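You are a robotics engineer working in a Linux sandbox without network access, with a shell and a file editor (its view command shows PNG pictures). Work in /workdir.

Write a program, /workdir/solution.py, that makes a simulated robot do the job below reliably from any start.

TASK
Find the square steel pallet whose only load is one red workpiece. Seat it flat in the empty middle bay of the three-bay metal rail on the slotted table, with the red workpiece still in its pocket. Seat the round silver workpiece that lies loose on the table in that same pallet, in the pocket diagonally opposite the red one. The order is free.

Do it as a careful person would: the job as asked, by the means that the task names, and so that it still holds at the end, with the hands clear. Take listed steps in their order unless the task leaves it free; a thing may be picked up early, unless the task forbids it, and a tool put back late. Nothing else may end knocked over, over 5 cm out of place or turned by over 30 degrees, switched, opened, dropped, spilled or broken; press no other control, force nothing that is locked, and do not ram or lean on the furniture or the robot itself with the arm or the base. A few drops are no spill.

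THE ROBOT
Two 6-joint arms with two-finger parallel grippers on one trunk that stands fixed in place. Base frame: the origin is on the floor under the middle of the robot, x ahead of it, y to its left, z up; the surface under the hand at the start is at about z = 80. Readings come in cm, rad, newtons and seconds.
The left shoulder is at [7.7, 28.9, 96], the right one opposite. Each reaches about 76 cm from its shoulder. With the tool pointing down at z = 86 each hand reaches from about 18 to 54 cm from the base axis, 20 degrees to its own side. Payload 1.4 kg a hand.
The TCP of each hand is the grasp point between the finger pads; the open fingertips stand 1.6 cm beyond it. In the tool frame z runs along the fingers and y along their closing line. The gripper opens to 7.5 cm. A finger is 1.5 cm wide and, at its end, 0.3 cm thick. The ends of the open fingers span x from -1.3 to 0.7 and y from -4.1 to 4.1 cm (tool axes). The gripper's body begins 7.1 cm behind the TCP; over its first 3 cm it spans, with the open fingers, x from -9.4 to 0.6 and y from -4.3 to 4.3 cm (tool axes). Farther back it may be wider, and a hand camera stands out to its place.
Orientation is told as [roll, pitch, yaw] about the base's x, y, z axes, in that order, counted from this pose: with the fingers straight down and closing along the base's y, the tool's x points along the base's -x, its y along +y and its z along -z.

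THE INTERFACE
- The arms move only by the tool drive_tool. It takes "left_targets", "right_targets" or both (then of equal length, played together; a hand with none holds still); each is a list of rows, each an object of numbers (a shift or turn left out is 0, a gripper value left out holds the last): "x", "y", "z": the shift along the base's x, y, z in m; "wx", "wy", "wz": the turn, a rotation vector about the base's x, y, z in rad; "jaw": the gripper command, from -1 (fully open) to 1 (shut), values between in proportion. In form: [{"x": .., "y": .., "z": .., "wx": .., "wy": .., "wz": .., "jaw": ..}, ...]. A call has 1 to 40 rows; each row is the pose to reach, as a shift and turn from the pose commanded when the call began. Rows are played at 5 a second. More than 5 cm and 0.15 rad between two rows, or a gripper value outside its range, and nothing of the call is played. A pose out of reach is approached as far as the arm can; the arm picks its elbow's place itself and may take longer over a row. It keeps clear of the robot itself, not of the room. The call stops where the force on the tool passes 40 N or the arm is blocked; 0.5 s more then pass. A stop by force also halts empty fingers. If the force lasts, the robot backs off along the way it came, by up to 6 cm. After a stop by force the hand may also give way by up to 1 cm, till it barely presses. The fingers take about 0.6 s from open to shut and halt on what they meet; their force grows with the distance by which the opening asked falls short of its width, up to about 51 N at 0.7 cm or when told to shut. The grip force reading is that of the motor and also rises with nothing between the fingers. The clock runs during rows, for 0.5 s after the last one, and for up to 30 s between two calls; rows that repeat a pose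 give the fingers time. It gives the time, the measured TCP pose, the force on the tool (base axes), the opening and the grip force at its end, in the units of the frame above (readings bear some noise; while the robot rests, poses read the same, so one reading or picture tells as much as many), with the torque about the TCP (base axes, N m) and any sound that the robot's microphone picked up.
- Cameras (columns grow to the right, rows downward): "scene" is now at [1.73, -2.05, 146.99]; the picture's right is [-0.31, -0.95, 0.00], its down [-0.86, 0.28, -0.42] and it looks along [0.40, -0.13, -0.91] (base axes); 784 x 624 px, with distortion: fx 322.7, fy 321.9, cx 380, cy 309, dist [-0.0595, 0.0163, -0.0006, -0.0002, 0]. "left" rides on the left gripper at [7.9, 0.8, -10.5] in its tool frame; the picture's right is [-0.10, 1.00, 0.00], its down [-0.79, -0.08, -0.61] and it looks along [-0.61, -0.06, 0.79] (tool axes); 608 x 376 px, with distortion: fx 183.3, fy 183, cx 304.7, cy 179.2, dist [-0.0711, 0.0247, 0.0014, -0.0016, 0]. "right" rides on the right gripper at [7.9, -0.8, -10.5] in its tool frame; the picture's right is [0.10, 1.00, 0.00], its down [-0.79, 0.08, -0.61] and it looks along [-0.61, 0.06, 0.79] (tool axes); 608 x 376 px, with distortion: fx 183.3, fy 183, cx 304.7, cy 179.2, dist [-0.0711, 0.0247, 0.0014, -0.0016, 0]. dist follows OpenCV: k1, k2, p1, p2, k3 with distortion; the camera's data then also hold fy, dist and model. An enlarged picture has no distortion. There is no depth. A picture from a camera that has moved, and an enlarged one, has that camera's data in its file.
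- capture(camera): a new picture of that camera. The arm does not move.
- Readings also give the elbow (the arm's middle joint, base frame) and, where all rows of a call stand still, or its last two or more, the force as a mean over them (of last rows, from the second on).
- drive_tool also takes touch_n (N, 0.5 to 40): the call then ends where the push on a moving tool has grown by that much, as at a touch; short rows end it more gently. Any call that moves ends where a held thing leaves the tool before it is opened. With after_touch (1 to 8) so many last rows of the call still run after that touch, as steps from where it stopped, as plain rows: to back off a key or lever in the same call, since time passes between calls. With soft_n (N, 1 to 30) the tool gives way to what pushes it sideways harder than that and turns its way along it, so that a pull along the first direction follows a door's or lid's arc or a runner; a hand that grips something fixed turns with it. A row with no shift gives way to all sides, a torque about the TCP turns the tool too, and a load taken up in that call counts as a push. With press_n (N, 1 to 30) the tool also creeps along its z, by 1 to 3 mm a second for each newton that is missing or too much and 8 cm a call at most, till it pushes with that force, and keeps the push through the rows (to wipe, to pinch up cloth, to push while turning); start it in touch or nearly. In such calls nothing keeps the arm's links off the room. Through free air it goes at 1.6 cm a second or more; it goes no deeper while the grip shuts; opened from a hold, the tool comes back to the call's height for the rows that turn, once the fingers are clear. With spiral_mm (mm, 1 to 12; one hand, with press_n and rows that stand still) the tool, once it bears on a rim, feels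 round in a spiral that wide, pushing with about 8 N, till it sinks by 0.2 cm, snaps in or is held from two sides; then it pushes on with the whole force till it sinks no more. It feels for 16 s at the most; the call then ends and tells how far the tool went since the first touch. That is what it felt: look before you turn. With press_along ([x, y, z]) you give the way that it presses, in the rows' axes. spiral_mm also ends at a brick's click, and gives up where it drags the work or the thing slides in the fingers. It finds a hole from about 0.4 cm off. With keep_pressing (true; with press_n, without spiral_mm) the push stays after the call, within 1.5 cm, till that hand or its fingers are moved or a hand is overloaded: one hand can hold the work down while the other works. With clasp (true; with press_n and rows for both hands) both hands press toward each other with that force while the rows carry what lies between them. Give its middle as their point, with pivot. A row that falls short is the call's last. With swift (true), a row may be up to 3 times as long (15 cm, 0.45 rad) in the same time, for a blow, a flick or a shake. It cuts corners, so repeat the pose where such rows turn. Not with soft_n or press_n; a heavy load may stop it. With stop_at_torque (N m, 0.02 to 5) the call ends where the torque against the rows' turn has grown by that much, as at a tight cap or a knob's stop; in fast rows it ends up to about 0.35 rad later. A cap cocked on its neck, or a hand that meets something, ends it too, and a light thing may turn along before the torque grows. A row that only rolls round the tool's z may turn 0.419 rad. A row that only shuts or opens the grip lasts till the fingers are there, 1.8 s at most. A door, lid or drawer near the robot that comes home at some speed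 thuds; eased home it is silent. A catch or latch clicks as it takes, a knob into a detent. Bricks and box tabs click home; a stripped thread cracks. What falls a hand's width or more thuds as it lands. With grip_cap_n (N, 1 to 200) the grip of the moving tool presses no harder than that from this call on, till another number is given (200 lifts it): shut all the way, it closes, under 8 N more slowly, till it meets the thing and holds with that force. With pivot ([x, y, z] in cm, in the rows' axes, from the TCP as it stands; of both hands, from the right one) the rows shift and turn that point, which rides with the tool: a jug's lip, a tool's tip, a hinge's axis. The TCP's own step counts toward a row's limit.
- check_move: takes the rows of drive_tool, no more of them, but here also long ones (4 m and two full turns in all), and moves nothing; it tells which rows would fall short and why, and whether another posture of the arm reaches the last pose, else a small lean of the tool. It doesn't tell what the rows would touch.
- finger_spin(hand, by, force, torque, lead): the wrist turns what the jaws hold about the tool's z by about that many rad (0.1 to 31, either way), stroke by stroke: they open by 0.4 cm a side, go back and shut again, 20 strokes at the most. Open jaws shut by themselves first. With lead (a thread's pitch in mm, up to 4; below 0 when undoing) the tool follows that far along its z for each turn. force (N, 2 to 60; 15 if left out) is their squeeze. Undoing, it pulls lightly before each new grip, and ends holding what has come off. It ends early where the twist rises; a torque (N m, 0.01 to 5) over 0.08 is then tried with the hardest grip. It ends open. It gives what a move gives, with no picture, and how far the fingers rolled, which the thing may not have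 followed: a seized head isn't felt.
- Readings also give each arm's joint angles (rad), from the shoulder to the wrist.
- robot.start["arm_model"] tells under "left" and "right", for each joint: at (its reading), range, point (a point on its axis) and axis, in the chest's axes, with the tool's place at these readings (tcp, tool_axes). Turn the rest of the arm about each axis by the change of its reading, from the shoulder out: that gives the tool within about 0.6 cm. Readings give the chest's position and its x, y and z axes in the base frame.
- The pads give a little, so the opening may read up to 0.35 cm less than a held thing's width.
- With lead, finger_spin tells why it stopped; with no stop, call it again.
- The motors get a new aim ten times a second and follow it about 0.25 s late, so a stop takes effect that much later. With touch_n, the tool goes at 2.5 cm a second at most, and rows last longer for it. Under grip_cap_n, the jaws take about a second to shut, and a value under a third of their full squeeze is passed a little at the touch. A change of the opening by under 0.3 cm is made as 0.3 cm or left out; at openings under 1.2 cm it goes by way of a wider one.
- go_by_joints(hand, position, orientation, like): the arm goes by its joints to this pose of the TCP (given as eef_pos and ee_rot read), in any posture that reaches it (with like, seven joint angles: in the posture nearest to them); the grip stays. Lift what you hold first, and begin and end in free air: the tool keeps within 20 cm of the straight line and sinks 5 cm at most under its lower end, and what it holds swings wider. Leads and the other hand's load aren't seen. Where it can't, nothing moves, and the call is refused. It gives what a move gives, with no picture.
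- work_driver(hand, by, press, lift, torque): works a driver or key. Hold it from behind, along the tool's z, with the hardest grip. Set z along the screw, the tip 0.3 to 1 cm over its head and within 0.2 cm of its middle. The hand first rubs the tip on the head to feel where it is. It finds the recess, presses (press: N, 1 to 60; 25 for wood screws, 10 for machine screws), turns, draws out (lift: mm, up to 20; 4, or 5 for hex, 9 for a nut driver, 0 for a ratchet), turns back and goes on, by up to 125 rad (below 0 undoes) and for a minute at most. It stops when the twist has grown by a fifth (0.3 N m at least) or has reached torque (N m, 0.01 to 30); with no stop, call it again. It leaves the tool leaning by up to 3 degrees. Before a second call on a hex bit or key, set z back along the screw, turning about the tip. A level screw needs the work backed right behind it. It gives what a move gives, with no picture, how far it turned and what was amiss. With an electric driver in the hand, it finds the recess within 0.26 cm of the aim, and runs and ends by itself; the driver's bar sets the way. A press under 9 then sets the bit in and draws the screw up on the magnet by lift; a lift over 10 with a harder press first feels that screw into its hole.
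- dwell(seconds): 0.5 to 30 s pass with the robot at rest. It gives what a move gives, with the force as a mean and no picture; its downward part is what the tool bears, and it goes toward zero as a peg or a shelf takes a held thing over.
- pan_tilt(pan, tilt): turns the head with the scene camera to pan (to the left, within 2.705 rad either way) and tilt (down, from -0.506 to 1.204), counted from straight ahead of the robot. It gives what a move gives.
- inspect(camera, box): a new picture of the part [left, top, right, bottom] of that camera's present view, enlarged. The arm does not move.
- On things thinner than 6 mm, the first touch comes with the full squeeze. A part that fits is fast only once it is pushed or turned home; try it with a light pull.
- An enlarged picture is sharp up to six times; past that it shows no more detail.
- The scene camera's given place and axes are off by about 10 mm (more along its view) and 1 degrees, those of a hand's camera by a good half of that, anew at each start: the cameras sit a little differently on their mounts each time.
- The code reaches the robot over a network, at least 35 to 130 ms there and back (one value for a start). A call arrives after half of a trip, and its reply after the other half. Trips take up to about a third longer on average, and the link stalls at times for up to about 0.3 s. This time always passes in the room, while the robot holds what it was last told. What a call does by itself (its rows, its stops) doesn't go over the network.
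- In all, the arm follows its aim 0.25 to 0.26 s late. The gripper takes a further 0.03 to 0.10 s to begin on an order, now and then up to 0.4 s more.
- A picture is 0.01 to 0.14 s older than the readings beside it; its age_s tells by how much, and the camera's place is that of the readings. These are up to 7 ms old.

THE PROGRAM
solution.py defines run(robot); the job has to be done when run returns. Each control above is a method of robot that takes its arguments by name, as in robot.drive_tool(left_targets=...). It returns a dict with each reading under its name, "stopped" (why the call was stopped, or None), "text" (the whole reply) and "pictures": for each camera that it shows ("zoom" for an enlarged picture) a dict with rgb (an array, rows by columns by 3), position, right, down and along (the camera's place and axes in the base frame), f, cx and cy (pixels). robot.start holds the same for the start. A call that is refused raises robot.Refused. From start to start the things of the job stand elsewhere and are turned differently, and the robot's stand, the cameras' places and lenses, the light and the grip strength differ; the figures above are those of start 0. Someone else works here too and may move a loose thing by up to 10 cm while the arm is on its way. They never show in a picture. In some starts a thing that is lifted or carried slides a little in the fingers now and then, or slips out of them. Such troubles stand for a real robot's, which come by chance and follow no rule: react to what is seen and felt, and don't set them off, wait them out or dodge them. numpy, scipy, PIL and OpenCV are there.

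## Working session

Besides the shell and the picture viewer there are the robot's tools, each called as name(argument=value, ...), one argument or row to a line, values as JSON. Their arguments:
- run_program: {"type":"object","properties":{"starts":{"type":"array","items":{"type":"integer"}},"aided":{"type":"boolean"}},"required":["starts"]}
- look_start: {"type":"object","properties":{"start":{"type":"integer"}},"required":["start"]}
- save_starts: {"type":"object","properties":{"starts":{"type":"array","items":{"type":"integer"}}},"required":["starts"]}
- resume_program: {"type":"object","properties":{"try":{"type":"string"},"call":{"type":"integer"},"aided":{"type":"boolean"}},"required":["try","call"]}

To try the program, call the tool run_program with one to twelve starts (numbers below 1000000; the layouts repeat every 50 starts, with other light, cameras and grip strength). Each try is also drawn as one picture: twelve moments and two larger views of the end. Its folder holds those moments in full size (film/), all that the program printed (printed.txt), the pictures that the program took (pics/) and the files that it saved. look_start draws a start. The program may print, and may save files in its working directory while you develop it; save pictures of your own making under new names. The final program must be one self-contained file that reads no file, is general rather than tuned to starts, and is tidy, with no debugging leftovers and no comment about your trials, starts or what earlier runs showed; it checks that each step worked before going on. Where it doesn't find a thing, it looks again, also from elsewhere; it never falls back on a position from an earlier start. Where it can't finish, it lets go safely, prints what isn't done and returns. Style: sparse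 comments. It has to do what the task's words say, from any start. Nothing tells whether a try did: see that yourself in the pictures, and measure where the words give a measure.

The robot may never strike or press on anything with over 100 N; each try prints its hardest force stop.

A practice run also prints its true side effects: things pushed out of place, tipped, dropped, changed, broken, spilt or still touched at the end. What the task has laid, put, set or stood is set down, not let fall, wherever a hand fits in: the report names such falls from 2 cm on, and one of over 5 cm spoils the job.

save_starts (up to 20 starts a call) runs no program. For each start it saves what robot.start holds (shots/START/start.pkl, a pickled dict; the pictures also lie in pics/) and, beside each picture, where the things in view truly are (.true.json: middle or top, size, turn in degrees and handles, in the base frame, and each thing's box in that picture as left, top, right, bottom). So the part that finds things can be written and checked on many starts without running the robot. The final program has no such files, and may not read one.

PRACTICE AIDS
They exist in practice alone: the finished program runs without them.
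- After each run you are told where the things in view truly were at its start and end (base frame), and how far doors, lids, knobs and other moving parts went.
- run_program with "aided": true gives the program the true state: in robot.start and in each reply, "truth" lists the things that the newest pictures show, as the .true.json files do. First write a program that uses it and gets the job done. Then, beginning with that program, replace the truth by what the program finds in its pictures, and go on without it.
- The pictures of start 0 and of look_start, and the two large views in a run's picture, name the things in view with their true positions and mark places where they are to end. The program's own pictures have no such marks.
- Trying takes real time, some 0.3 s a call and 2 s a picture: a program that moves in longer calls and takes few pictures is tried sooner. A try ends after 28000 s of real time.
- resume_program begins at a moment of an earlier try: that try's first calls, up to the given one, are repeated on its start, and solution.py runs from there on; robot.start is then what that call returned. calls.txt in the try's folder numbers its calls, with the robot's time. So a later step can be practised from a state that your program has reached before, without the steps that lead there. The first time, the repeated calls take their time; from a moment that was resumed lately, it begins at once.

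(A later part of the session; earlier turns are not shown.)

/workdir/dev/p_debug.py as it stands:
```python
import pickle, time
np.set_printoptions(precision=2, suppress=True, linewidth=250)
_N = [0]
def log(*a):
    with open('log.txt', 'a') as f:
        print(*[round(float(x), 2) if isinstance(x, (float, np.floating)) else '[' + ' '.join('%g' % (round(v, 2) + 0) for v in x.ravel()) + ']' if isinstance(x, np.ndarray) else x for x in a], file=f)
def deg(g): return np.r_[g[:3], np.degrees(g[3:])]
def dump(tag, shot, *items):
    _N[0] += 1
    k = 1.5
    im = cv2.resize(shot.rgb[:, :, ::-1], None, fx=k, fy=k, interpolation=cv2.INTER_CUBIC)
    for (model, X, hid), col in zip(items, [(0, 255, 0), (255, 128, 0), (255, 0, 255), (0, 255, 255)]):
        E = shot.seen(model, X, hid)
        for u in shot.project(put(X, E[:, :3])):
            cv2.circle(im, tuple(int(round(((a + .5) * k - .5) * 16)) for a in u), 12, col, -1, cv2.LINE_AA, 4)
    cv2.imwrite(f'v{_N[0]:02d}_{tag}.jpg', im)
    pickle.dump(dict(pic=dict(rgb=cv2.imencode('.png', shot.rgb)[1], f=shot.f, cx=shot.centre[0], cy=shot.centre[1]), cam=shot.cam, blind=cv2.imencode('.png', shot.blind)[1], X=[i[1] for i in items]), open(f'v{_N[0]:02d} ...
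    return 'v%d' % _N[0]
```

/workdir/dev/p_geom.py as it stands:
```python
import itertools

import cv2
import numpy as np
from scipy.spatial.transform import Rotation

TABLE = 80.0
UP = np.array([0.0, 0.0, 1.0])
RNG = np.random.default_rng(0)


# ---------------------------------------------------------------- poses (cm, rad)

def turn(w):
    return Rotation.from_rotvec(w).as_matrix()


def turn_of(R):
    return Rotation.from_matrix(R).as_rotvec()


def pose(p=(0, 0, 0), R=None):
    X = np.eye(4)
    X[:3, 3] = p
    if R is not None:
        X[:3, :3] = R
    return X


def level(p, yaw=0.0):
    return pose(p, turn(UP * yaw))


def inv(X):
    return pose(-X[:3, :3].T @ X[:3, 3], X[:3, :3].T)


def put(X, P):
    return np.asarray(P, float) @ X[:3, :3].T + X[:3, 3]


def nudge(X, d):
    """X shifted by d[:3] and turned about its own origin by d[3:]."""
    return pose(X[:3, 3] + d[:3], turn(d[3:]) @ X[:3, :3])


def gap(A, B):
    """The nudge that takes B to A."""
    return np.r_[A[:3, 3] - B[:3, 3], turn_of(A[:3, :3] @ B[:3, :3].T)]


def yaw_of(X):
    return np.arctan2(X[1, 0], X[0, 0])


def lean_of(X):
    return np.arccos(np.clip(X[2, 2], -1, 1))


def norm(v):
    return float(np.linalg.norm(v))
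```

```bash
cd /workdir/dev && ls -la && wc -l p_*.py x3.py build.py && cat build.py && cat p_job.py
```

```text
total 136
drwxr-xr-x 2 agent agent  4096 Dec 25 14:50 .
drwxr-xr-x 7 agent agent  4096 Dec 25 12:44 ..
-rw-r--r-- 1 agent agent  1783 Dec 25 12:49 base.py
-rw-r--r-- 1 agent agent   489 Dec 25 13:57 build.py
-rw-r--r-- 1 agent agent  1567 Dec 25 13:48 dbg.py
-rw-r--r-- 1 agent agent  3096 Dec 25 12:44 kin.py
-rw-r--r-- 1 agent agent   700 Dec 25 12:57 mont.py
-rw-r--r-- 1 agent agent  8980 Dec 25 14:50 p_arm.py
-rw-r--r-- 1 agent agent  1155 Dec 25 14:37 p_debug.py
-rw-r--r-- 1 agent agent  3916 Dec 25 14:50 p_find.py
-rw-r--r-- 1 agent agent  1158 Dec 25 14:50 p_geom.py
-rw-r--r-- 1 agent agent 20015 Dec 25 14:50 p_job.py
-rw-r--r-- 1 agent agent  6388 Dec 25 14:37 p_model.py
-rw-r--r-- 1 agent agent  7485 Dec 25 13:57 p_shot.py
-rw-r--r-- 1 agent agent  1302 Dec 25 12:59 rect.py
-rw-r--r-- 1 agent agent   782 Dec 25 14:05 sheet.py
-rw-r--r-- 1 agent agent  1070 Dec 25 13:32 t1.py
-rw-r--r-- 1 agent agent  2460 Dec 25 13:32 t2.py
-rw-r--r-- 1 agent agent  1899 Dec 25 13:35 t3.py
-rw-r--r-- 1 agent agent  1682 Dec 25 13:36 t4.py
-rw-r--r-- 1 agent agent   907 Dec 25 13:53 t5.py
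-rw-r--r-- 1 agent agent   867 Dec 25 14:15 t6.py
-rw-r--r-- 1 agent agent  6204 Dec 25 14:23 x1.py
-rw-r--r-- 1 agent agent   741 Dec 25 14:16 x2.py
-rw-r--r-- 1 agent agent  2267 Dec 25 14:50 x3.py
  194 p_arm.py
   18 p_debug.py
   87 p_find.py
   63 p_geom.py
  386 p_job.py
  158 p_model.py
  139 p_shot.py
   47 x3.py
    8 build.py
 1100 total
import sys,re
final='final' in sys.argv
job=[a for a in sys.argv[1:] if a.endswith('.py')] or ['p_job.py']
parts=['p_geom.py']+([] if final else ['p_debug.py'])+['p_model.py','p_shot.py','p_find.py','p_arm.py']+job
s='\n\n\n'.join(open('/workdir/dev/'+p).read().strip('\n') for p in parts)+'\n'
if final: s=''.join(l for l in s.splitlines(True) if not l.rstrip().endswith('#D'))
compile(s,'solution.py','exec')
open('/workdir/solution.py','w').write(s); print(len(s.splitlines()),'lines')

# ---------------------------------------------------------------- the job

HEAD_VIEWS = ((0.05, 1.0), (0.45, 1.0), (-0.35, 1.0), (0.05, 0.8), (0.05, 1.2))
PALLET_WEIGHT, PIECE_WEIGHT = 3.3, 0.8
POCKET_OPENING, PIECE_OPENING = 4.9, 6.6
PIECE_GRIP_Z = 1.05
CAMERA_FOOT = np.array([8.85, 0.0, -9.8])  # lowest edge of the hand camera, tool frame
FINGER_FOOT = line([0.7, 0, -2], CORNER, [-0.55, 0, 1.6], [-2.4, 0, -0.6])[:, :3]


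def pinch(pallet, sign, tilt):
    """The hand pose with a finger in each of the pockets beside the red workpiece."""
    H = aim(UP * POCKET_Z, np.pi / 4 if sign > 0 else -3 * np.pi / 4, tilt)
    return pallet @ raised(H, 0, 1.2 * (np.pi / 4 - tilt))


def clasp(piece, heading, tilt):
    """The hand pose that holds a workpiece by its upper half."""
    return raised(aim(put(piece, UP * PIECE_GRIP_Z), heading, tilt), 0, 0.9 * (np.pi / 4 - tilt))


class Job:
    def __init__(self, robot):
        self.robot = robot
        self.arms = [Arm(robot, name) for name in ('left', 'right')]
        self.rail = self.pallet = self.silver = self.head = None

    # ------------------------------------------------------------ state

    def bay_offset(self):
        """The pallet's offset from the nearest square seat in the middle bay, in the rail's axes."""
        X = inv(self.rail) @ self.pallet
        return gap(X, level(UP * FLOOR_Z, np.round(yaw_of(X) / (np.pi / 2)) * np.pi / 2))

    def pallet_seated(self):
        d = self.bay_offset()
        return abs(d[0]) < 0.65 and abs(d[1]) < 0.8 and d[2] < 0.2 and norm(d[3:5]) < 0.028

    def seat(self, yaw=0.0):
        return level(put(self.pallet, SEATS[2]), yaw)

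    def silver_seated(self):
        d = self.silver[:3, 3] - self.seat()[:3, 3]
        return norm(d[:2]) < 0.45 and d[2] < 0.3 and lean_of(self.silver) < 0.12

    def hiders(self):
        return [(rail_hides, self.rail), (pallet_hides, self.pallet)]

    # ------------------------------------------------------------ the head camera

    def view(self, point, half):
        return enlarged(self.robot, 'scene', self.lens, self.cam, point, half)

    def survey(self, head):
        """Finds all three things. What has not moved keeps the place that a hand camera gave it."""
        if head != self.head:
            self.robot.pan_tilt(pan=head[0], tilt=head[1])
            self.lens = self.robot.capture(camera='scene')['pictures']['scene']
            self.cam, self.head = camera_of(self.lens), None
        eye, along = self.cam[:3, 3], self.cam[:3, 2]
        centre = eye + along * (TABLE - eye[2]) / along[2] + [4, 0, 0]
        wide = self.view(centre, 200)
        close = self.find_rail(wide, centre) if self.head is None else self.view(self.rail[:3, 3], 100)
        self.head = head
        self.find_pallet(wide, close)
        self.find_silver(wide, close, centre)

    def find_rail(self, wide, centre):
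        """The rail lies level on the table, which also corrects the head camera's place."""
        X, hit = rail_in(wide, centre + [4, 0, 0]) if self.rail is None else (self.rail, 1.0)
        close = self.view(X[:3, 3], 100)
        spread = [0.3, 0.3, 0.6, 0.012, 0.012, 0.01] if self.rail is None else [1, 1, 1, 0.015, 0.015, 0.015]
        X, hit = close.fit(rail_edges, X, spread, tries=6000)
        log('rail', hit, X[:3, 3])  #D
        if hit < 0.45:
            raise Retry('the rail is not in view')
        if self.rail is None:
            upright = nudge(self.cam, np.r_[0, 0, 0, np.cross(X[:3, 2], UP)]) @ inv(self.cam) @ X
            self.rail = level([*upright[:2, 3], TABLE], yaw_of(upright))
        self.cam = wide.cam = close.cam = self.rail @ inv(X) @ self.cam
        return close

    def find_pallet(self, wide, close):
        hiders = self.hiders()[:1]
        for red in sorted(red_spots(wide), key=lambda p: norm(p - self.rail[:3, 3])):
            in_rail = (np.abs(put(inv(self.rail), red)[:2]) < [6, RAIL_END]).all()
            shot = close if in_rail else self.view(red, 70)
            X, hit = pallet_at(shot, red, hiders)
            flat = level([*X[:2, 3], TABLE + FLOOR_Z * in_rail], yaw_of(X))
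            flat, flat_hit = shot.fit(pallet_edges, flat, [0.4, 0.4, 0.03, 0.002, 0.002, 0.04], hiders)
            X, hit = (flat, flat_hit) if flat_hit > hit - 0.05 else (X, hit)
            empty = [pocket_is_empty(shot, X, k) for k in (1, 2, 3)]
            known = self.pallet is not None and norm(gap(X, self.pallet)[:3]) < 15
            log('scene pallet', hit, flat_hit, deg(gap(inv(self.rail) @ X, np.eye(4))), empty, dump('scene', shot, (pallet_edges, X, hiders)))  #D
            if hit > 0.42 and (all(empty) or known and any(empty)):
                if not known or norm(gap(X, self.pallet)[:2]) > 0.5:
                    self.pallet = X
                return
        raise Retry('the pallet with the red workpiece is not in view')

    def find_silver(self, wide, close, centre):
        def fit(shot, guess, lean):
            X, hit = shot.fit(piece_edges, guess, [0.3, 0.3, 0.05 + 3 * lean, lean, lean, 0.001], self.hiders())
            log('scene piece', hit, X[:3, 3], np.degrees(lean_of(X)), looks_silver(shot, X), dump('scene', shot, (piece_edges, X, self.hiders())))  #D
            return X, hit * looks_silver(shot, X)

        def candidates():
            if self.silver is not None and self.silver_seated():
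                yield fit(close, self.seat(), 0.005)
            grid = np.stack(np.meshgrid(np.arange(-48, 33, 4), np.arange(-48, 49, 4), [0]), -1).reshape(-1, 3)
            places, on_rail = put(self.rail, grid), (np.abs(grid[:, :2]) < [6, 21]).all(1)
            for guess in piece_guesses(wide, places[~on_rail & (np.abs(places - centre).max(1) < 36)], 3):
                yield fit(self.view(guess[:3, 3], 65), guess, 0.005)
                if self.silver is not None:
                    for guess in piece_guesses(close, places[on_rail] + UP, 3):
                        yield fit(close, guess, 0.12)

        X, hit = None, 0.0
        for found in candidates():
            X, hit = max((X, hit), found, key=lambda r: r[1])
            if hit > 0.52:
                break
        if hit < 0.44:
            raise Retry('the silver workpiece is not in view')
        if self.silver is None or norm(gap(X, self.silver)[:2]) > 0.5:
            self.silver = X

    # ------------------------------------------------------------ the hand cameras

    def locate(self, arm, point, pallet=None, piece=None):
        """Corrects the hand's pose by the rail and measures the pallet. Held things are given in the tool frame."""
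        shot, C = arm.look(point), level(point)

        def expected():
            return self.pallet if pallet is None else arm.hand @ pallet

        def load():
            return [(piece_hides, self.silver if piece is None else arm.hand @ piece)]

        def anchor(parts, spread, hiders, tries):
            X, hit = shot.fit(joined(*[(e, h, inv(C) @ Y) for e, h, Y in parts]), C, spread, hiders, tries=tries)
            log('  anchor', hit, deg(gap(X, C)))  #D
            if hit > 0.38:
                arm.seen_at(C @ inv(X) @ arm.hand)
                shot.cam = arm.hand @ arm.mount
            return hit

        rail = (rail_edges, rail_hides, self.rail)
        if not arm.located:
            anchor([rail, (pallet_edges, pallet_hides, expected())], [1.2, 1.2, 1, 0.05, 0.05, 0.05], load(), 30000)
        rail_hit = anchor([rail], [0.25, 0.25, 0.25, 0.01, 0.01, 0.01], [(pallet_hides, expected())] + load(), 1500)
        X, hit = shot.fit(pallet_edges, expected(), [0.4, 0.4, 0.3, 0.04, 0.04, 0.04], self.hiders()[:1] + load(), tries=6000)
        _v = dump('pal', shot, (rail_edges, self.rail, [(pallet_hides, X)] + load()), (pallet_edges, X, [(rail_hides, self.rail)] + load()))  #D
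        arm.located = hit > 0.38 and (arm.located or rail_hit > 0.42)
        if not arm.located:
            log('  pallet NOT FOUND', hit, _v)  #D
            raise Retry('the hand camera does not show the pallet where it should be')
        self.pallet = X
        log('  pallet', hit, deg(self.bay_offset()), 'corner', put(inv(X) @ arm.hand, CORNER), 'tilt', np.degrees(np.arccos(-(inv(X) @ arm.hand)[2, 2])), _v)  #D
        return shot

    def see_silver(self, arm, guess, shift, lean, shot=None):
        shot = shot or arm.look(put(guess, UP * 1.2), 130)
        X, hit = shot.fit(piece_edges, guess, [shift, shift, 0.4, lean, lean, 0.001], self.hiders(), tries=6000)
        log('  piece', hit, deg(gap(X, guess)), 'lean', np.degrees(lean_of(X)), 'corner', put(inv(level(X[:3, 3], heading_of(arm.hand))) @ arm.hand, CORNER), 'seat', X[:3, 3] - self.seat()[:3, 3], dump('piece', shot, (piece_edges, X, self.hiders())))  #D
        if hit < 0.42 or not looks_silver(shot, X):
            raise Retry('the hand camera does not show the silver workpiece where it should be')
        self.silver = X

    # ------------------------------------------------------------ the pallet

    def plan_pallet(self, arms):
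        """The arm, side and least tilt that reach both the pallet and the bay."""
        goal = level(put(self.rail, UP * FLOOR_Z), yaw_of(self.pallet) - self.bay_offset()[5])
        for elbow, steepest in ((0.8, 44), (0.65, 50), (0.45, 54)):
            for tilt in np.radians(np.arange(24, steepest + 1, 2)):
                for arm, sign in itertools.product(arms, (1, -1)):
                    if arm.reaches([raised(pinch(P, sign, tilt), 1.8) for P in (self.pallet, goal)], elbow):
                        log('plan pallet', arm.name, sign, np.degrees(tilt), elbow)  #D
                        return arm, sign, tilt, goal
        raise Retry('the pallet is out of reach')

    def silver_in_the_way(self, sign, tilt, goal):
        hands = between(pinch(self.pallet, sign, tilt), pinch(goal, sign, tilt), 1, 1) + [pinch(self.pallet, sign, tilt)]
        d = np.array([put(H, CAMERA_FOOT) for H in hands]) - put(self.silver, UP * PIECE_H)
        return bool(((np.linalg.norm(d[:, :2], axis=1) < 6) & (d[:, 2] < 0.8)).any())

    def grasp_pallet(self, arm, sign, tilt):
        for _ in range(3):
            arm.move(raised(pinch(self.pallet, sign, tilt), 1.8), step=1)
            arm.settle(raised(pinch(self.pallet, sign, tilt), 1.8))
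            arm.move(raised(pinch(self.pallet, sign, tilt), -0.3), step=0.7, free=False)
            self.locate(arm, self.pallet[:3, 3])
            d = gap(arm.hand, pinch(self.pallet, sign, tilt))
            if d[2] < 0.45 and norm(d[:2]) < 0.9:
                arm.grip(0)
                if 3.0 < arm.width < 4.0:
                    return
                arm.grip(POCKET_OPENING)
            arm.move(raised(arm.hand, 1.8), step=1, free=False)
        raise Retry('the fingers do not get a hold in the pockets')

    def steer_pallet(self, arm, held, target, within):
        """Brings the held pallet to this pose, and gives its place in the hand as seen there."""
        for _ in range(3):
            arm.move(target @ inv(held), step=1 if norm(gap(target, self.pallet)[:3]) > 4 else 0.5)
            arm.settle(target @ inv(held), 0.3, 2)
            self.locate(arm, target[:3, 3], held)
            held, d = inv(arm.hand) @ self.pallet, gap(self.pallet, target)
            if norm(d[:2]) < within and abs(d[2]) + 5 * norm(d[3:5]) < 1.2 * within:
                break
        return held

    def seat_pallet(self):
        arm, sign, tilt, goal = self.plan_pallet(self.arms)
        if self.silver_in_the_way(sign, tilt + 0.04, goal):
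            self.move_silver_aside()
        G = pinch(self.pallet, sign, tilt)
        arm.move(raised(G, 14, 10), raised(G, 8, 4), step=3.5, width=POCKET_OPENING)
        self.locate(arm, self.pallet[:3, 3])
        if self.pallet_seated():
            return
        arm, sign, tilt, goal = self.plan_pallet([arm])
        arm.move(raised(pinch(self.pallet, sign, tilt), 4, 1), step=1.5)
        self.locate(arm, self.pallet[:3, 3])
        self.grasp_pallet(arm, sign, tilt)

        # Between the walls it need only clear the divider.
        d, held = self.bay_offset(), inv(arm.hand) @ self.pallet
        start = level(self.pallet[:3, 3], yaw_of(self.pallet))
        height = 1.5 if abs(d[0]) < 1.0 else 3.2
        lifted = self.rail @ pose([d[0] * (height > 2), d[1], height]) @ inv(self.rail) @ goal
        arm.load, arm.rest = PALLET_WEIGHT, start @ inv(held)
        held = self.steer_pallet(arm, held, lifted, 0.5)
        held = self.steer_pallet(arm, held, pose(UP * height) @ goal, 0.45)
        arm.move(pose(UP * 0.8) @ goal @ inv(held), step=0.5)
        arm.settle(pose(UP * 0.8) @ goal @ inv(held), 0.2)
        arm.move(pose(UP * -0.2) @ goal @ inv(held), step=0.4, free=False)
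        self.pallet = arm.hand @ held
        self.let_go(arm, 4.6)
        self.locate(arm, goal[:3, 3])
        if not self.pallet_seated():
            raise Retry('the pallet does not lie flat in the bay')

    # ------------------------------------------------------------ the silver workpiece

    def clearance(self, H, width):
        """How far the open fingers stay above the rail's walls and the red workpiece."""
        P = put(H, np.vstack([FINGER_FOOT + [0, s * (width / 2 + t), 0] for s in (-1, 1) for t in (0, 0.3, 0.6)]))
        x, y, z = put(inv(self.rail), P).T
        red = put(self.pallet, SEATS[0] + UP * PIECE_H)
        over_wall = (z - np.interp(y, WALL_Y, WALL_TOP, -9, -9))[np.abs(np.abs(x) - WALL_IN) < 0.5]
        over_red = (P - red)[np.linalg.norm((P - red)[:, :2], axis=1) < PIECE_R + 0.4, 2]
        return np.r_[over_wall, over_red, 0.3].min()

    def heading_for(self, arm, piece, tilt, width):
        """The heading nearest to the arm's own that keeps the fingers clear."""
        own = np.clip(np.arctan2(*(piece[:2, 3] - arm.chain.points[0, :2])[::-1]), -0.8, 0.8)
        return max(own + np.arange(-1.0, 1.01, 0.1),
                   key=lambda a: self.clearance(clasp(piece, a, tilt), width) - 0.1 * abs(a - own))

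    def plan_silver(self, target):
        """The arm and least tilt that reach both places, and the headings there."""
        for tilt in np.radians(np.arange(18, 49, 3)):
            for arm in self.arms:
                pick, place = self.heading_for(arm, self.silver, tilt, PIECE_OPENING), self.heading_for(arm, target, tilt, 5.4)
                if arm.reaches([raised(clasp(X, a, tilt), 3) for X, a in ((self.silver, pick), (target, place))], 0.85):
                    log('plan silver', arm.name, np.degrees([pick, place, tilt]))  #D
                    return arm, pick, place, tilt
        raise Retry('the silver workpiece is out of reach')

    def grasp_silver(self, arm, heading, tilt):
        """Comes down on it in stages, with a look at each. Gives its pose in the tool frame."""
        lean = 0.01 if lean_of(self.silver) < 0.03 and self.silver[2, 3] < TABLE + 0.3 else 0.12
        G = clasp(self.silver, heading, tilt)
        arm.move(raised(G, 11, 2), raised(G, 7, 1), step=3.5, width=PIECE_OPENING)
        self.see_silver(arm, self.silver, 0.7, lean)
        arm.move(raised(clasp(self.silver, heading, tilt), 3.2), step=1.5)
        self.see_silver(arm, self.silver, 0.4, lean)
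        arm.move(clasp(self.silver, heading, tilt), step=1, free=lean < 0.1)
        self.see_silver(arm, self.silver, 0.3, lean)
        if norm(gap(arm.hand, clasp(self.silver, heading, tilt))[:3]) > 0.3:
            arm.move(clasp(self.silver, heading, tilt), free=False)
        arm.grip(0)
        if not 3.6 < arm.width < 4.3:
            raise Retry('the fingers do not hold the silver workpiece')
        arm.load, arm.rest = PIECE_WEIGHT, arm.hand
        held = inv(arm.hand) @ (nudge(self.silver, np.r_[0, 0, 0, UP * (heading - yaw_of(self.silver))])
                                if lean > 0.1 else level(self.silver[:3, 3], heading))
        held[1, 3] = 0
        return held

    def carry_silver(self, arm, held, target):
        """Low over the table, and just high enough over the rail."""
        start = arm.hand @ held
        path = []
        for X in between(level(start[:3, 3], yaw_of(start)), target, 2.0, 0.1):
            near_rail = (np.abs(put(inv(self.rail), X[:3, 3])[:2]) < [WALL_OUT + 7, RAIL_END + 7]).all()
            path.append(level([*X[:2, 3], TABLE + (3.6 if near_rail else 1.3)], yaw_of(X)))
        arm.move(raised(arm.hand, path[0][2, 3] - start[2, 3]), step=1)
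        arm.move(*[X @ inv(held) for X in path], step=2.2)

    def move_silver_aside(self):
        spot = level(put(self.rail, [-24, put(inv(self.rail), self.silver[:3, 3])[1], 0]))
        arm, pick, place, tilt = self.plan_silver(spot)
        self.locate_first(arm, pick, tilt)
        held = self.grasp_silver(arm, pick, tilt)
        self.carry_silver(arm, held, level(spot[:3, 3], place))
        arm.move(level(spot[:3, 3] - UP * 0.3, place) @ inv(held), step=0.5, free=False)
        self.silver = spot
        self.let_go(arm, PIECE_OPENING)
        self.withdraw()

    def locate_first(self, arm, heading, tilt):
        if not arm.located:
            self.withdraw()
            G = aim(self.rail[:3, 3], heading, tilt + 0.15)
            arm.move(raised(G, 15, 12), raised(G, 10, 7), step=3.5)
            self.locate(arm, self.rail[:3, 3])

    def insert_silver(self, arm, held, heading):
        trials(self, arm, held, heading)  #D

    def seat_silver(self):
        arm, pick, place, tilt = self.plan_silver(self.seat())
        self.withdraw(but=arm)
        self.locate_first(arm, place, tilt)
        arm, pick, place, tilt = self.plan_silver(self.seat())
        held = self.grasp_silver(arm, pick, tilt)
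        self.carry_silver(arm, held, self.seat(place))
        self.insert_silver(arm, held, place)
        self.silver = self.seat()
        self.let_go(arm, 5.4)
        self.see_silver(arm, self.seat(), 0.3, 0.1, self.locate(arm, self.seat()[:3, 3]))
        if not self.silver_seated():
            raise Retry('the silver workpiece does not sit in its pocket')

    # ------------------------------------------------------------ the whole

    def let_go(self, arm, width):
        arm.load, arm.rest = 0.0, None
        arm.move(arm.hand, free=False)
        arm.grip(width)
        arm.move(raised(arm.hand, 2), raised(arm.hand, 6, 2.5), step=1)

    def withdraw(self, but=None):
        """Sets down what is still held and takes the hands out of the head camera's view."""
        for arm in self.arms:
            home = pose([27, 33 if arm.name == 'left' else -33, 102], DOWN)
            if arm is but or norm(gap(arm.hand, home)[:3]) < 4:
                continue
            if arm.rest is not None and arm.width > 2:
                above = arm.rest.copy()
                above[2, 3] = max(arm.hand[2, 3], above[2, 3] + (3.5 if arm.load < 2 else 1.5))
                arm.move(raised(arm.hand, above[2, 3] - arm.hand[2, 3]), above, raised(arm.rest, -0.2), step=1, free=False)
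            arm.load, arm.rest = 0.0, None
            if 2 < arm.width < 4.5:
                self.let_go(arm, arm.width + 1.3)
            H, rise = arm.hand, max(0.0, TABLE + 14 - arm.hand[2, 3])
            arm.move(raised(H, 0.3 * rise), raised(H, rise, rise), home, step=4)

    def work(self):
        """Gives what is left undone."""
        for arm in self.arms:
            any(arm.calibrate() for _ in range(3))
        view = 0
        for _ in range(14):
            try:
                self.withdraw()
                view += 1
                self.survey(HEAD_VIEWS[(view - 1) % len(HEAD_VIEWS)])
                view -= 1
                if self.pallet_seated() and self.silver_seated():
                    return []
                if not self.pallet_seated():
                    self.seat_pallet()
                if not self.silver_seated():
                    self.seat_silver()
            except (Retry, self.robot.Refused) as trouble:
                print('Looking again:', trouble)
                log('RETRY', trouble)  #D


def run(robot):
    Job(robot).work()
```

```bash
cd /workdir/dev && cat p_arm.py && cat x3.py
```

```text
# ---------------------------------------------------------------- cameras and arms

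DOWN = np.diag([-1.0, 1.0, -1.0])
CORNER = np.array([0.7, 0.0, 1.6])  # lowest edge of the leaning fingers, tool frame
OPEN = 7.5
PLAY = np.array([0.004, 0.0125, 0.005, 0.003, 0.004, 0.004])  # half the slack that friction leaves in each joint
GIVE = np.array([0, 1.05, 0.85, 4.2, 4.2, 4.2]) * 1e-4  # each joint's give, rad per N cm
FINGER = np.array([[x, y, z] for z, back, thick in ((1.75, -0.7, 0.45), (-1.2, -3.1, 1.0), (-6.8, -7.6, 2.7))
                   for x in (0.85, back) for y in (-0.12, thick)])


class Retry(Exception):
    """A step did not work: the hands are to back off and the scene is to be looked at anew."""


def aim(point, heading, tilt):
    """The tool pose that has the fingers' lowest edge at this point."""
    R = turn(UP * heading) @ turn([0, -tilt, 0]) @ DOWN
    return pose(point - R @ CORNER, R)


def ahead(H):
    """The level direction in which the fingers lean."""
    d = np.cross(H[:3, 1], UP)
    return d / norm(d)


def heading_of(H):
    return np.arctan2(*ahead(H)[1::-1])


def raised(H, height, back=0.0):
    return nudge(H, np.r_[UP * height - ahead(H) * back, 0, 0, 0])


def between(A, B, step, angle):
    d = gap(B, A)
    n = max(1, int(np.ceil(max(norm(d[:3]) / step, norm(d[3:]) / angle))))
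    return [nudge(A, d * k / n) for k in range(1, n + 1)]


def enlarged(robot, name, lens, cam, point, half):
    """A picture of 2 * half pixels' width round this point."""
    size = np.array(lens['rgb'].shape[1::-1])
    half = half * size / size[0]
    C = put(inv(cam), point)
    uv = np.clip([lens['cx'], lens['cy']] + lens['f'] * C[:2] / max(C[2], 1), half, size - half)
    return Shot(robot.inspect(camera=name, box=[int(v) for v in (*(uv - half), *(uv + half))])['pictures']['zoom'], cam)


class Chain:
    """The kinematics of one arm."""

    def __init__(self, start, name):
        model, chest = start['arm_model'][name], pose(start['chest position'], np.transpose(start['chest axes']))
        self.used = [k for k, axis in enumerate(model['axis']) if norm(axis) > 0.5]
        self.home, self.range = np.array(model['at'])[self.used], np.array(model['range'])[self.used]
        self.points = put(chest, model['point'])[self.used]
        self.axes = np.array([chest[:3, :3] @ a / norm(a) for a in np.array(model['axis'])[self.used]])
        self.tool = pose(put(chest, model['tcp']), turn(turn_of(chest[:3, :3] @ np.transpose(model['tool_axes']))))

    def forward(self, q):
        """The tool's pose and its Jacobian."""
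        X, points, axes = np.eye(4), [], []
        for p, a, Q in zip(self.points, self.axes, turn(self.axes * (q - self.home)[:, None])):
            points.append(put(X, p))
            axes.append(X[:3, :3] @ a)
            X = X @ pose(p - Q @ p, Q)
        X = X @ self.tool
        return X, np.c_[np.cross(axes, X[:3, 3] - points), axes].T

    def inverse(self, X, q):
        """The joint angles for this pose, and whether they reach it."""
        weight = np.array([1, 1, 1, 20, 20, 20])
        for _ in range(40):
            H, J = self.forward(q)
            e, J = gap(X, H) * weight, J * weight[:, None]
            if norm(e) < 0.01:
                return q, True
            d = np.linalg.solve(J.T @ J + np.eye(6), J.T @ e)
            q = np.clip(q + d * min(1, 0.4 / np.abs(d).max()), *self.range.T)
        return q, False


class Arm:
    """Moves the true hand, which lies off its readings by a bend of the wrist and a shift."""

    def __init__(self, robot, name):
        self.robot, self.name = robot, name
        self.chain, self.lens = Chain(robot.start, name), robot.start['pictures'][name]
        self.bend, self.shift, self.sag, self.side = np.zeros(6), np.zeros(3), np.zeros(6), np.zeros(6)
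        self.located, self.load, self.rest = False, 0.0, None
        self.read(robot.start)
        self.command = self.chain.forward(self.q)[0]
        self.mount = inv(self.command) @ camera_of(self.lens)

    def read(self, reply):
        self.q = np.array(reply[self.name + '_joint angles'])[self.chain.used]
        self.width = reply[self.name + '_gripper_width']
        self.reply = reply  #D

    @property
    def hand(self):
        return pose(self.shift) @ self.chain.forward(self.q + self.bend)[0]

    def joints_for(self, H, q):
        q, reached = self.chain.inverse(pose(-self.shift) @ H, q + self.bend)
        return q - self.bend, reached

    def reaches(self, poses, elbow=0.6):
        q = self.chain.home
        for H in poses:
            q, reached = self.joints_for(H, q)
            if not reached or q[2] < elbow or (np.abs(q[:, None] - self.chain.range).min() < 0.1):
                return False
        return True

    def seen_at(self, H):
        """Takes the hand to be at this pose."""
        for _ in range(3):
            X, J = self.chain.forward(self.q + self.bend)
            self.bend[3:] += np.linalg.lstsq(J[3:, 3:], gap(H, X)[3:], rcond=0.05)[0]
        self.shift = H[:3, 3] - self.chain.forward(self.q + self.bend)[0][:3, 3]

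    def calibrate(self):
        """Finds the camera's place on the hand from the sight of the fingers."""
        shot = enlarged(self.robot, self.name, self.lens, self.mount, [0, 0, 0.8], 90)
        X, hit = shot.fit(finger_edges(self.width), np.eye(4), [0.5, 0.4, 0.5, 0.008, 0.008, 0.008], tries=6000)
        log(self.name, 'fingers', hit, deg(gap(X, np.eye(4))))  #D
        if hit > 0.5:
            self.mount = inv(X) @ self.mount
        return hit > 0.5

    def look(self, point, half=160):
        shot = enlarged(self.robot, self.name, self.lens, self.hand @ self.mount, point, half)
        for side in (-1, 1):
            uv = shot.project(put(self.hand, (FINGER + [0, self.width / 2, 0]) * [1, side, 1]))
            cv2.fillConvexPoly(shot.blind, cv2.convexHull(np.rint(uv).astype(np.int32)), 1)
        return shot

    def lead(self, q, side):
        """The pose to command so that friction and weight leave the joints at q."""
        lift = self.load * GIVE * self.chain.forward(q)[1][2]
        return self.chain.forward(q + self.sag + lift + PLAY * side)[0]

    def drive(self, commands, width=None, **options):
        """Plays these command poses. False where one of them was out of reach."""
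        poses = []
        for X in commands:
            poses += between(poses[-1] if poses else self.command, X, 4.5, 0.14)
        for k in range(0, len(poses), 40):
            steps = [gap(X, self.command) / [100, 100, 100, 1, 1, 1] for X in poses[k:k + 40]]
            rows = [dict(zip(('x', 'y', 'z', 'wx', 'wy', 'wz'), d.tolist())) for d in steps]
            if width is not None:
                rows[0]['jaw'] = 1 - 2 * width / OPEN
            reply = self.robot.drive_tool(**{self.name + '_targets': rows}, **options)
            self.read(reply)
            self.command = poses[k + len(rows) - 1]
            if reply['stopped']:
                log('STOP', reply['time_s'], reply['stopped'], '|', reply['text'][:200].split('time_s')[0], self.hand[:3, 3])  #D
                self.command = self.chain.forward(self.q)[0]
                raise Retry(f'the {self.name} arm stopped ({reply["stopped"]})')
            if 'out of reach' in reply['text']:
                log('SHORT', reply['text'][:300].split('time_s')[0])  #D
                self.command = self.lead(self.q, self.side)
                return False
        return True

    def move(self, *path, step=2.5, width=None, free=True):
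        """Goes along straight lines, leading each joint by its friction. In free air it learns the joints' sag."""
        commands, H, q, side = [], self.hand, self.q, self.side
        for goal in path:
            for H in between(H, goal, step, 0.04 * step):
                after = self.joints_for(H, q)[0]
                q, side = after, np.where(np.abs(after - q) > 0.0015, np.sign(after - q), side)
                commands.append(self.lead(q, side))
        self.side = side
        if self.drive(commands + commands[-1:], width) and free:
            self.sag += 0.3 * np.clip(q - self.q, -0.04, 0.04)
        log(self.name[0], self.reply['time_s'], 'to', H[:3, 3].round(1), 'err', deg(gap(self.hand, H)), 'sag', (100 * self.sag[1:4]).round(1), 'q3', self.q[2], 'Fz', self.reply[self.name + '_wrist_force'][2], 'w', self.width)  #D

    def settle(self, H, within=0.25, tries=3, step=1.5):
        """Corrects the pose until it is near enough."""
        for _ in range(tries):
            d = gap(H, self.hand)
            if norm(d[:3]) < within and norm(d[3:]) < 0.1 * within:
                return True
            self.move(H, step=step)
        return norm(gap(H, self.hand)[:3]) < within

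    def grip(self, width):
        self.drive([self.command] * 2, width)
        log(self.name, 'grip', width, '->', self.width, self.reply[self.name + '_gripper_force'], 'at', self.hand[:3, 3], 'F', self.reply[self.name + '_wrist_force'])  #D
def trials(job, arm, held, heading):
    seat = lambda: job.seat(heading)
    def measure():
        nonlocal held
        shot = job.locate(arm, seat()[:3, 3], piece=held)
        job.see_silver(arm, arm.hand @ held, 0.25, 0.04, shot)
        held = inv(arm.hand) @ job.silver
        log('  OFF', deg(gap(inv(seat()) @ job.silver, np.eye(4))))
    at = lambda dx, dy, dz, tip=0: seat() @ pose([dx, dy, dz], turn([0, -tip, 0])) @ inv(held)
    off = lambda: (inv(seat()) @ arm.hand @ held)[:3, 3]
    measure()
    while TODO:
        mode, dx, dy = TODO.pop(0)
        log('TRIAL', mode, dx, dy)
        if mode == 'tip':
            arm.move(at(dx + 0.5, dy, 2.0, 0.2), step=1)
            arm.settle(at(dx + 0.5, dy, 2.0, 0.2), 0.2, 1)
            arm.move(at(dx + 0.5, dy, 0.6, 0.2), step=0.5, free=False)
            log('  down', off())
            arm.move(at(dx - 0.7, dy, 0.5, 0.2), step=0.3, free=False)
            log('  slid', off())
            arm.move(at(dx - 0.5, dy, 0.3, 0.0), at(dx, dy, -0.4), step=0.5, free=False)
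        else:
            arm.move(at(dx, dy, 1.7), step=1)
            arm.settle(at(dx, dy, 1.7), 0.15, 2)
            arm.move(at(dx, dy, -0.2), step=0.5, free=False)
            log('  down', off())
            if off()[2] > 0.6 and mode == 'wiggle':
                for r in (0.3, 0.55):
                    arm.move(*[at(dx + r * np.cos(a), dy + r * np.sin(a), 0.1) for a in np.arange(0, 7.5, 0.7)], at(dx, dy, -0.2), step=1, free=False)
                    log('  wiggled', off())
                    if off()[2] < 0.6:
                        break
            elif off()[2] > 0.6:
                try:
                    arm.drive([arm.command] * 2, press_n=8, spiral_mm=5, press_along=[0, 0, -1])
                except Retry:
                    pass
                log('  spiral', arm.reply['time_s'], arm.reply['text'].split('time_s')[0])
                arm.command = arm.chain.forward(arm.q)[0]
        log('  RESULT', off())
        if TODO:
            arm.move(raised(arm.hand, 2.2 - off()[2]), step=0.7, free=False)
            measure()


TODO = [('wiggle', 0, 0), ('wiggle', 0.35, 0), ('wiggle', 0, 0.35), ('tip', 0.3, 0), ('tip', 0, 0.35), ('tip', -0.25, -0.25), ('spiral', 0, -0.35), ('spiral', 0.35, 0)]
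```

```bash
cd /workdir/dev && cat p_geom.py p_debug.py p_model.py
```

```text
import itertools

import cv2
import numpy as np
from scipy.spatial.transform import Rotation

TABLE = 80.0
UP = np.array([0.0, 0.0, 1.0])
RNG = np.random.default_rng(0)


# ---------------------------------------------------------------- poses (cm, rad)

def turn(w):
    return Rotation.from_rotvec(w).as_matrix()


def turn_of(R):
    return Rotation.from_matrix(R).as_rotvec()


def pose(p=(0, 0, 0), R=None):
    X = np.eye(4)
    X[:3, 3] = p
    if R is not None:
        X[:3, :3] = R
    return X


def level(p, yaw=0.0):
    return pose(p, turn(UP * yaw))


def inv(X):
    return pose(-X[:3, :3].T @ X[:3, 3], X[:3, :3].T)


def put(X, P):
    return np.asarray(P, float) @ X[:3, :3].T + X[:3, 3]


def nudge(X, d):
    """X shifted by d[:3] and turned about its own origin by d[3:]."""
    return pose(X[:3, 3] + d[:3], turn(d[3:]) @ X[:3, :3])


def gap(A, B):
    """The nudge that takes B to A."""
    return np.r_[A[:3, 3] - B[:3, 3], turn_of(A[:3, :3] @ B[:3, :3].T)]


def yaw_of(X):
    return np.arctan2(X[1, 0], X[0, 0])


def lean_of(X):
    return np.arccos(np.clip(X[2, 2], -1, 1))


def norm(v):
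    return float(np.linalg.norm(v))


import pickle, time
np.set_printoptions(precision=2, suppress=True, linewidth=250)
_N = [0]
def log(*a):
    with open('log.txt', 'a') as f:
        print(*[round(float(x), 2) if isinstance(x, (float, np.floating)) else '[' + ' '.join('%g' % (round(v, 2) + 0) for v in x.ravel()) + ']' if isinstance(x, np.ndarray) else x for x in a], file=f)
def deg(g): return np.r_[g[:3], np.degrees(g[3:])]
def dump(tag, shot, *items):
    _N[0] += 1
    k = 1.5
    im = cv2.resize(shot.rgb[:, :, ::-1], None, fx=k, fy=k, interpolation=cv2.INTER_CUBIC)
    for (model, X, hid), col in zip(items, [(0, 255, 0), (255, 128, 0), (255, 0, 255), (0, 255, 255)]):
        E = shot.seen(model, X, hid)
        for u in shot.project(put(X, E[:, :3])):
            cv2.circle(im, tuple(int(round(((a + .5) * k - .5) * 16)) for a in u), 12, col, -1, cv2.LINE_AA, 4)
    cv2.imwrite(f'v{_N[0]:02d}_{tag}.jpg', im)
    pickle.dump(dict(pic=dict(rgb=cv2.imencode('.png', shot.rgb)[1], f=shot.f, cx=shot.centre[0], cy=shot.centre[1]), cam=shot.cam, blind=cv2.imencode('.png', shot.blind)[1], X=[i[1] for i in items]), open(f'v{_N[0]:02d}_{tag}.pkl', 'wb'))
    return 'v%d' % _N[0]
# ---------------------------------------------------------------- edge models
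# A model maps the eye's place, in the thing's frame, to rows of [point, step along the edge].

PITCH, POCKET_R, PLATE_Z, POCKET_Z = 2.7, 2.12, 1.35, 0.22
PIECE_R, PIECE_H = 2.0, 2.5
BAY, RAIL_END, WALL_IN, WALL_OUT, WALL_Z, TAB_Z, FLOOR_Z, DIVIDER_Z = 12.4, 18.58, 5.6, 5.75, 2.0, 2.7, 0.3, 0.85
POCKETS = PITCH * np.array([[1, 1], [-1, 1], [-1, -1], [1, -1]])  # the first holds the red workpiece
SEATS = np.c_[POCKETS, [POCKET_Z] * 4]
STEP = 0.25


def line(*corners, step=STEP):
    rows = []
    for a, b in zip(np.array(corners[:-1], float), np.array(corners[1:], float)):
        n = max(1, round(norm(b - a) / step))
        rows.append(np.c_[a + np.outer((np.arange(n) + 0.5) / n, b - a), np.tile((b - a) / n, (n, 1))])
    return np.vstack(rows)


def arc(centre, r, start=0.0, span=2 * np.pi, axes=(0, 1)):
    n = max(8, round(r * span / STEP))
    a = start + (np.arange(n) + 0.5) * span / n
    rows = np.tile(np.r_[centre, 0.0, 0.0, 0.0], (n, 1))
    i, j = axes
    rows[:, i] += r * np.cos(a)
    rows[:, j] += r * np.sin(a)
    rows[:, 3 + i], rows[:, 3 + j] = -r * span / n * np.sin(a), r * span / n * np.cos(a)
    return rows


def facing(E, eye, side=1):
    """The part of a level, anticlockwise outline whose outer (1) or inner (-1) wall faces the eye."""
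    d = eye - E[:, :3]
    return E[side * (d[:, 0] * E[:, 4] - d[:, 1] * E[:, 3]) > 0]


def at_height(P, eye, z):
    """Where the sight lines from P to the eye pass the height z."""
    rise = np.maximum(eye[2] - P[:, 2], 1e-3)
    return P[:, :2] + (eye[:2] - P[:, :2]) * np.clip((z - P[:, 2]) / rise, 0, 1)[:, None]


def piece_hides(P, eye):
    a = at_height(P, eye, -0.05)
    d = at_height(P, eye, PIECE_H) - a
    t = np.clip(-(a * d).sum(1) / ((d * d).sum(1) + 1e-9), 0, 1)
    return (np.linalg.norm(a + t[:, None] * d, axis=1) < PIECE_R + 0.2) & (P[:, 2] < PIECE_H)


def red_hides(P, eye):
    return piece_hides(P[:, :3] - SEATS[0], eye - SEATS[0])


def rounded_square(z):
    side = np.vstack([line([5.2, -2.7, z], [5.2, 2.7, z]), arc([2.7, 2.7, z], 2.5, 0, np.pi / 2)])
    return np.vstack([(side.reshape(-1, 3) @ turn(UP * k * np.pi / 2).T).reshape(-1, 6) for k in range(4)])


PLATE_RIMS = np.vstack([rounded_square(PLATE_Z), arc([0, 0, PLATE_Z], 0.73)]
                       + [arc([*c, PLATE_Z], POCKET_R) for c in POCKETS[1:]]
                       + [arc([*c, PLATE_Z + 0.02], 0.25) for c in 4.46 * np.array([[1, 0], [0, 1], [-1, 0], [0, -1]])])
PLATE_UNDER = rounded_square(PLATE_Z - 0.18)
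POCKET_UNDER = np.vstack([arc([*c, PLATE_Z - 0.18], POCKET_R) for c in POCKETS[1:]])
POCKET_HOLES = [arc([*c, POCKET_Z], 1.07) for c in POCKETS]


def pocket_hole(k, eye):
    E = POCKET_HOLES[k]
    return E[np.linalg.norm(at_height(E, eye, PLATE_Z) - POCKETS[k], axis=1) < POCKET_R - 0.1]


def pallet_edges(eye):
    E = np.vstack([PLATE_RIMS, facing(PLATE_UNDER, eye), facing(POCKET_UNDER, eye, -1)]
                  + [pocket_hole(k, eye) for k in (1, 2, 3)])
    return E[~red_hides(E, eye)]


def pallet_hides(P, eye):
    hidden = red_hides(P, eye)
    for z in (0.1, PLATE_Z):
        hidden |= (P[:, 2] < z) & (np.abs(at_height(P, eye, z)).max(1) < 5.3)
    return hidden


WALL_Y = np.r_[-RAIL_END, np.add.outer([-BAY, 0, BAY], [-1.97, -1.4, 1.4, 1.97]).ravel(), RAIL_END]
WALL_TOP = np.r_[WALL_Z, [WALL_Z, TAB_Z, TAB_Z, WALL_Z] * 3, WALL_Z]


def wall(x):
    return line(*np.c_[np.full(len(WALL_Y), x), WALL_Y, WALL_TOP])


def wall_face(x, foot):
    holes = [arc([x, y, 1.15], 0.5, axes=(1, 2)) for y in np.add.outer([-BAY, 0, BAY], [-4.3, -2.1, 2.1, 4.3]).ravel()]
    return np.vstack(holes + [line([x, y, foot], [x, y, WALL_Z]) for y in (-RAIL_END, RAIL_END)])


RAIL_TOPS = np.vstack([wall(x) for x in (-WALL_OUT, -WALL_IN, WALL_IN, WALL_OUT)]
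                      + [line([-WALL_IN, y, DIVIDER_Z], [WALL_IN, y, DIVIDER_Z]) for y in (-6.6, -5.83, 5.83, 6.6)]
                      + [line([-WALL_IN, y, FLOOR_Z], [WALL_IN, y, FLOOR_Z]) for y in (-RAIL_END, RAIL_END)]
                      + [line([x, s * 3.1, FLOOR_Z], [x, s * 5.6, FLOOR_Z]) for x in (-0.28, 0.28) for s in (-1, 1)])
RAIL_SIDES = {s: np.vstack([wall_face(s * WALL_OUT, 0), line([s * WALL_OUT, -RAIL_END, 0], [s * WALL_OUT, RAIL_END, 0])])
              for s in (-1, 1)}
RAIL_INSIDES = {s: wall_face(s * WALL_IN, FLOOR_Z) for s in (-1, 1)}


def rail_hides(P, eye):
    hidden = np.zeros(len(P), bool)
    for s in (-1, 1):
        with np.errstate(divide='ignore', invalid='ignore'):
            t = (s * WALL_OUT - P[:, 0]) / (eye[0] - P[:, 0])
            y, z = (P[:, 1:3] + (eye[1:] - P[:, 1:3]) * t[:, None]).T
        hidden |= (s * P[:, 0] < WALL_IN - 0.01) & (t > 0) & (t < 1) & (z < np.interp(y, WALL_Y, WALL_TOP + 0.15, -9, -9))
    return hidden


def rail_edges(eye):
    E = np.vstack([RAIL_TOPS] + [RAIL_SIDES[s] if s * eye[0] > WALL_IN else RAIL_INSIDES[s] for s in (-1, 1)])
    return E[~rail_hides(E, eye)]


PIECE_TOP = arc([0, 0, PIECE_H], PIECE_R - 0.11)
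PIECE_RINGS = np.vstack([arc([0, 0, z], PIECE_R) for z in (0, 1.8, PIECE_H - 0.11)])


def piece_edges(eye):
    rows = [PIECE_TOP, facing(PIECE_RINGS, eye)]
    for side in (-1, 1):
        a = np.arctan2(eye[1], eye[0]) + side * np.arccos(PIECE_R / max(norm(eye[:2]), PIECE_R))
        c = PIECE_R * np.array([np.cos(a), np.sin(a)])
        rows.append(line([*c, 0], [*c, PIECE_H - 0.11]))
    return np.vstack(rows)


def finger_edges(width):
    rows = []
    for s in (-1, 1):
        y = s * width / 2
        rows += [line([0.55, y, 1.6], [-0.5, y, 1.6], step=0.08), line([-0.68, y, 1.5], [-2.38, y, -0.6], step=0.08),
                 line([0.5, y + s * 0.34, 1.4], [0.5, y + s * 0.74, -0.8], step=0.08),
                 line([0.7, y + s * 0.05, 1.37], [0.7, y + s * 0.27, 1.37], step=0.04)]
    return lambda eye: np.vstack(rows)




def joined(*parts):
    """One model of several (edges, hides, pose) parts that may hide each other."""
    def model(eye):
        rows = []
        for k, (edges, _, X) in enumerate(parts):
            E = edges(put(inv(X), eye))
            E = np.c_[put(X, E[:, :3]), E[:, 3:] @ X[:3, :3].T]
            for _, hides, Y in parts[:k] + parts[k + 1:]:
                E = E[~hides(put(inv(Y), E[:, :3]), put(inv(Y), eye))]
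            rows.append(E)
        return np.vstack(rows)
    return model
```

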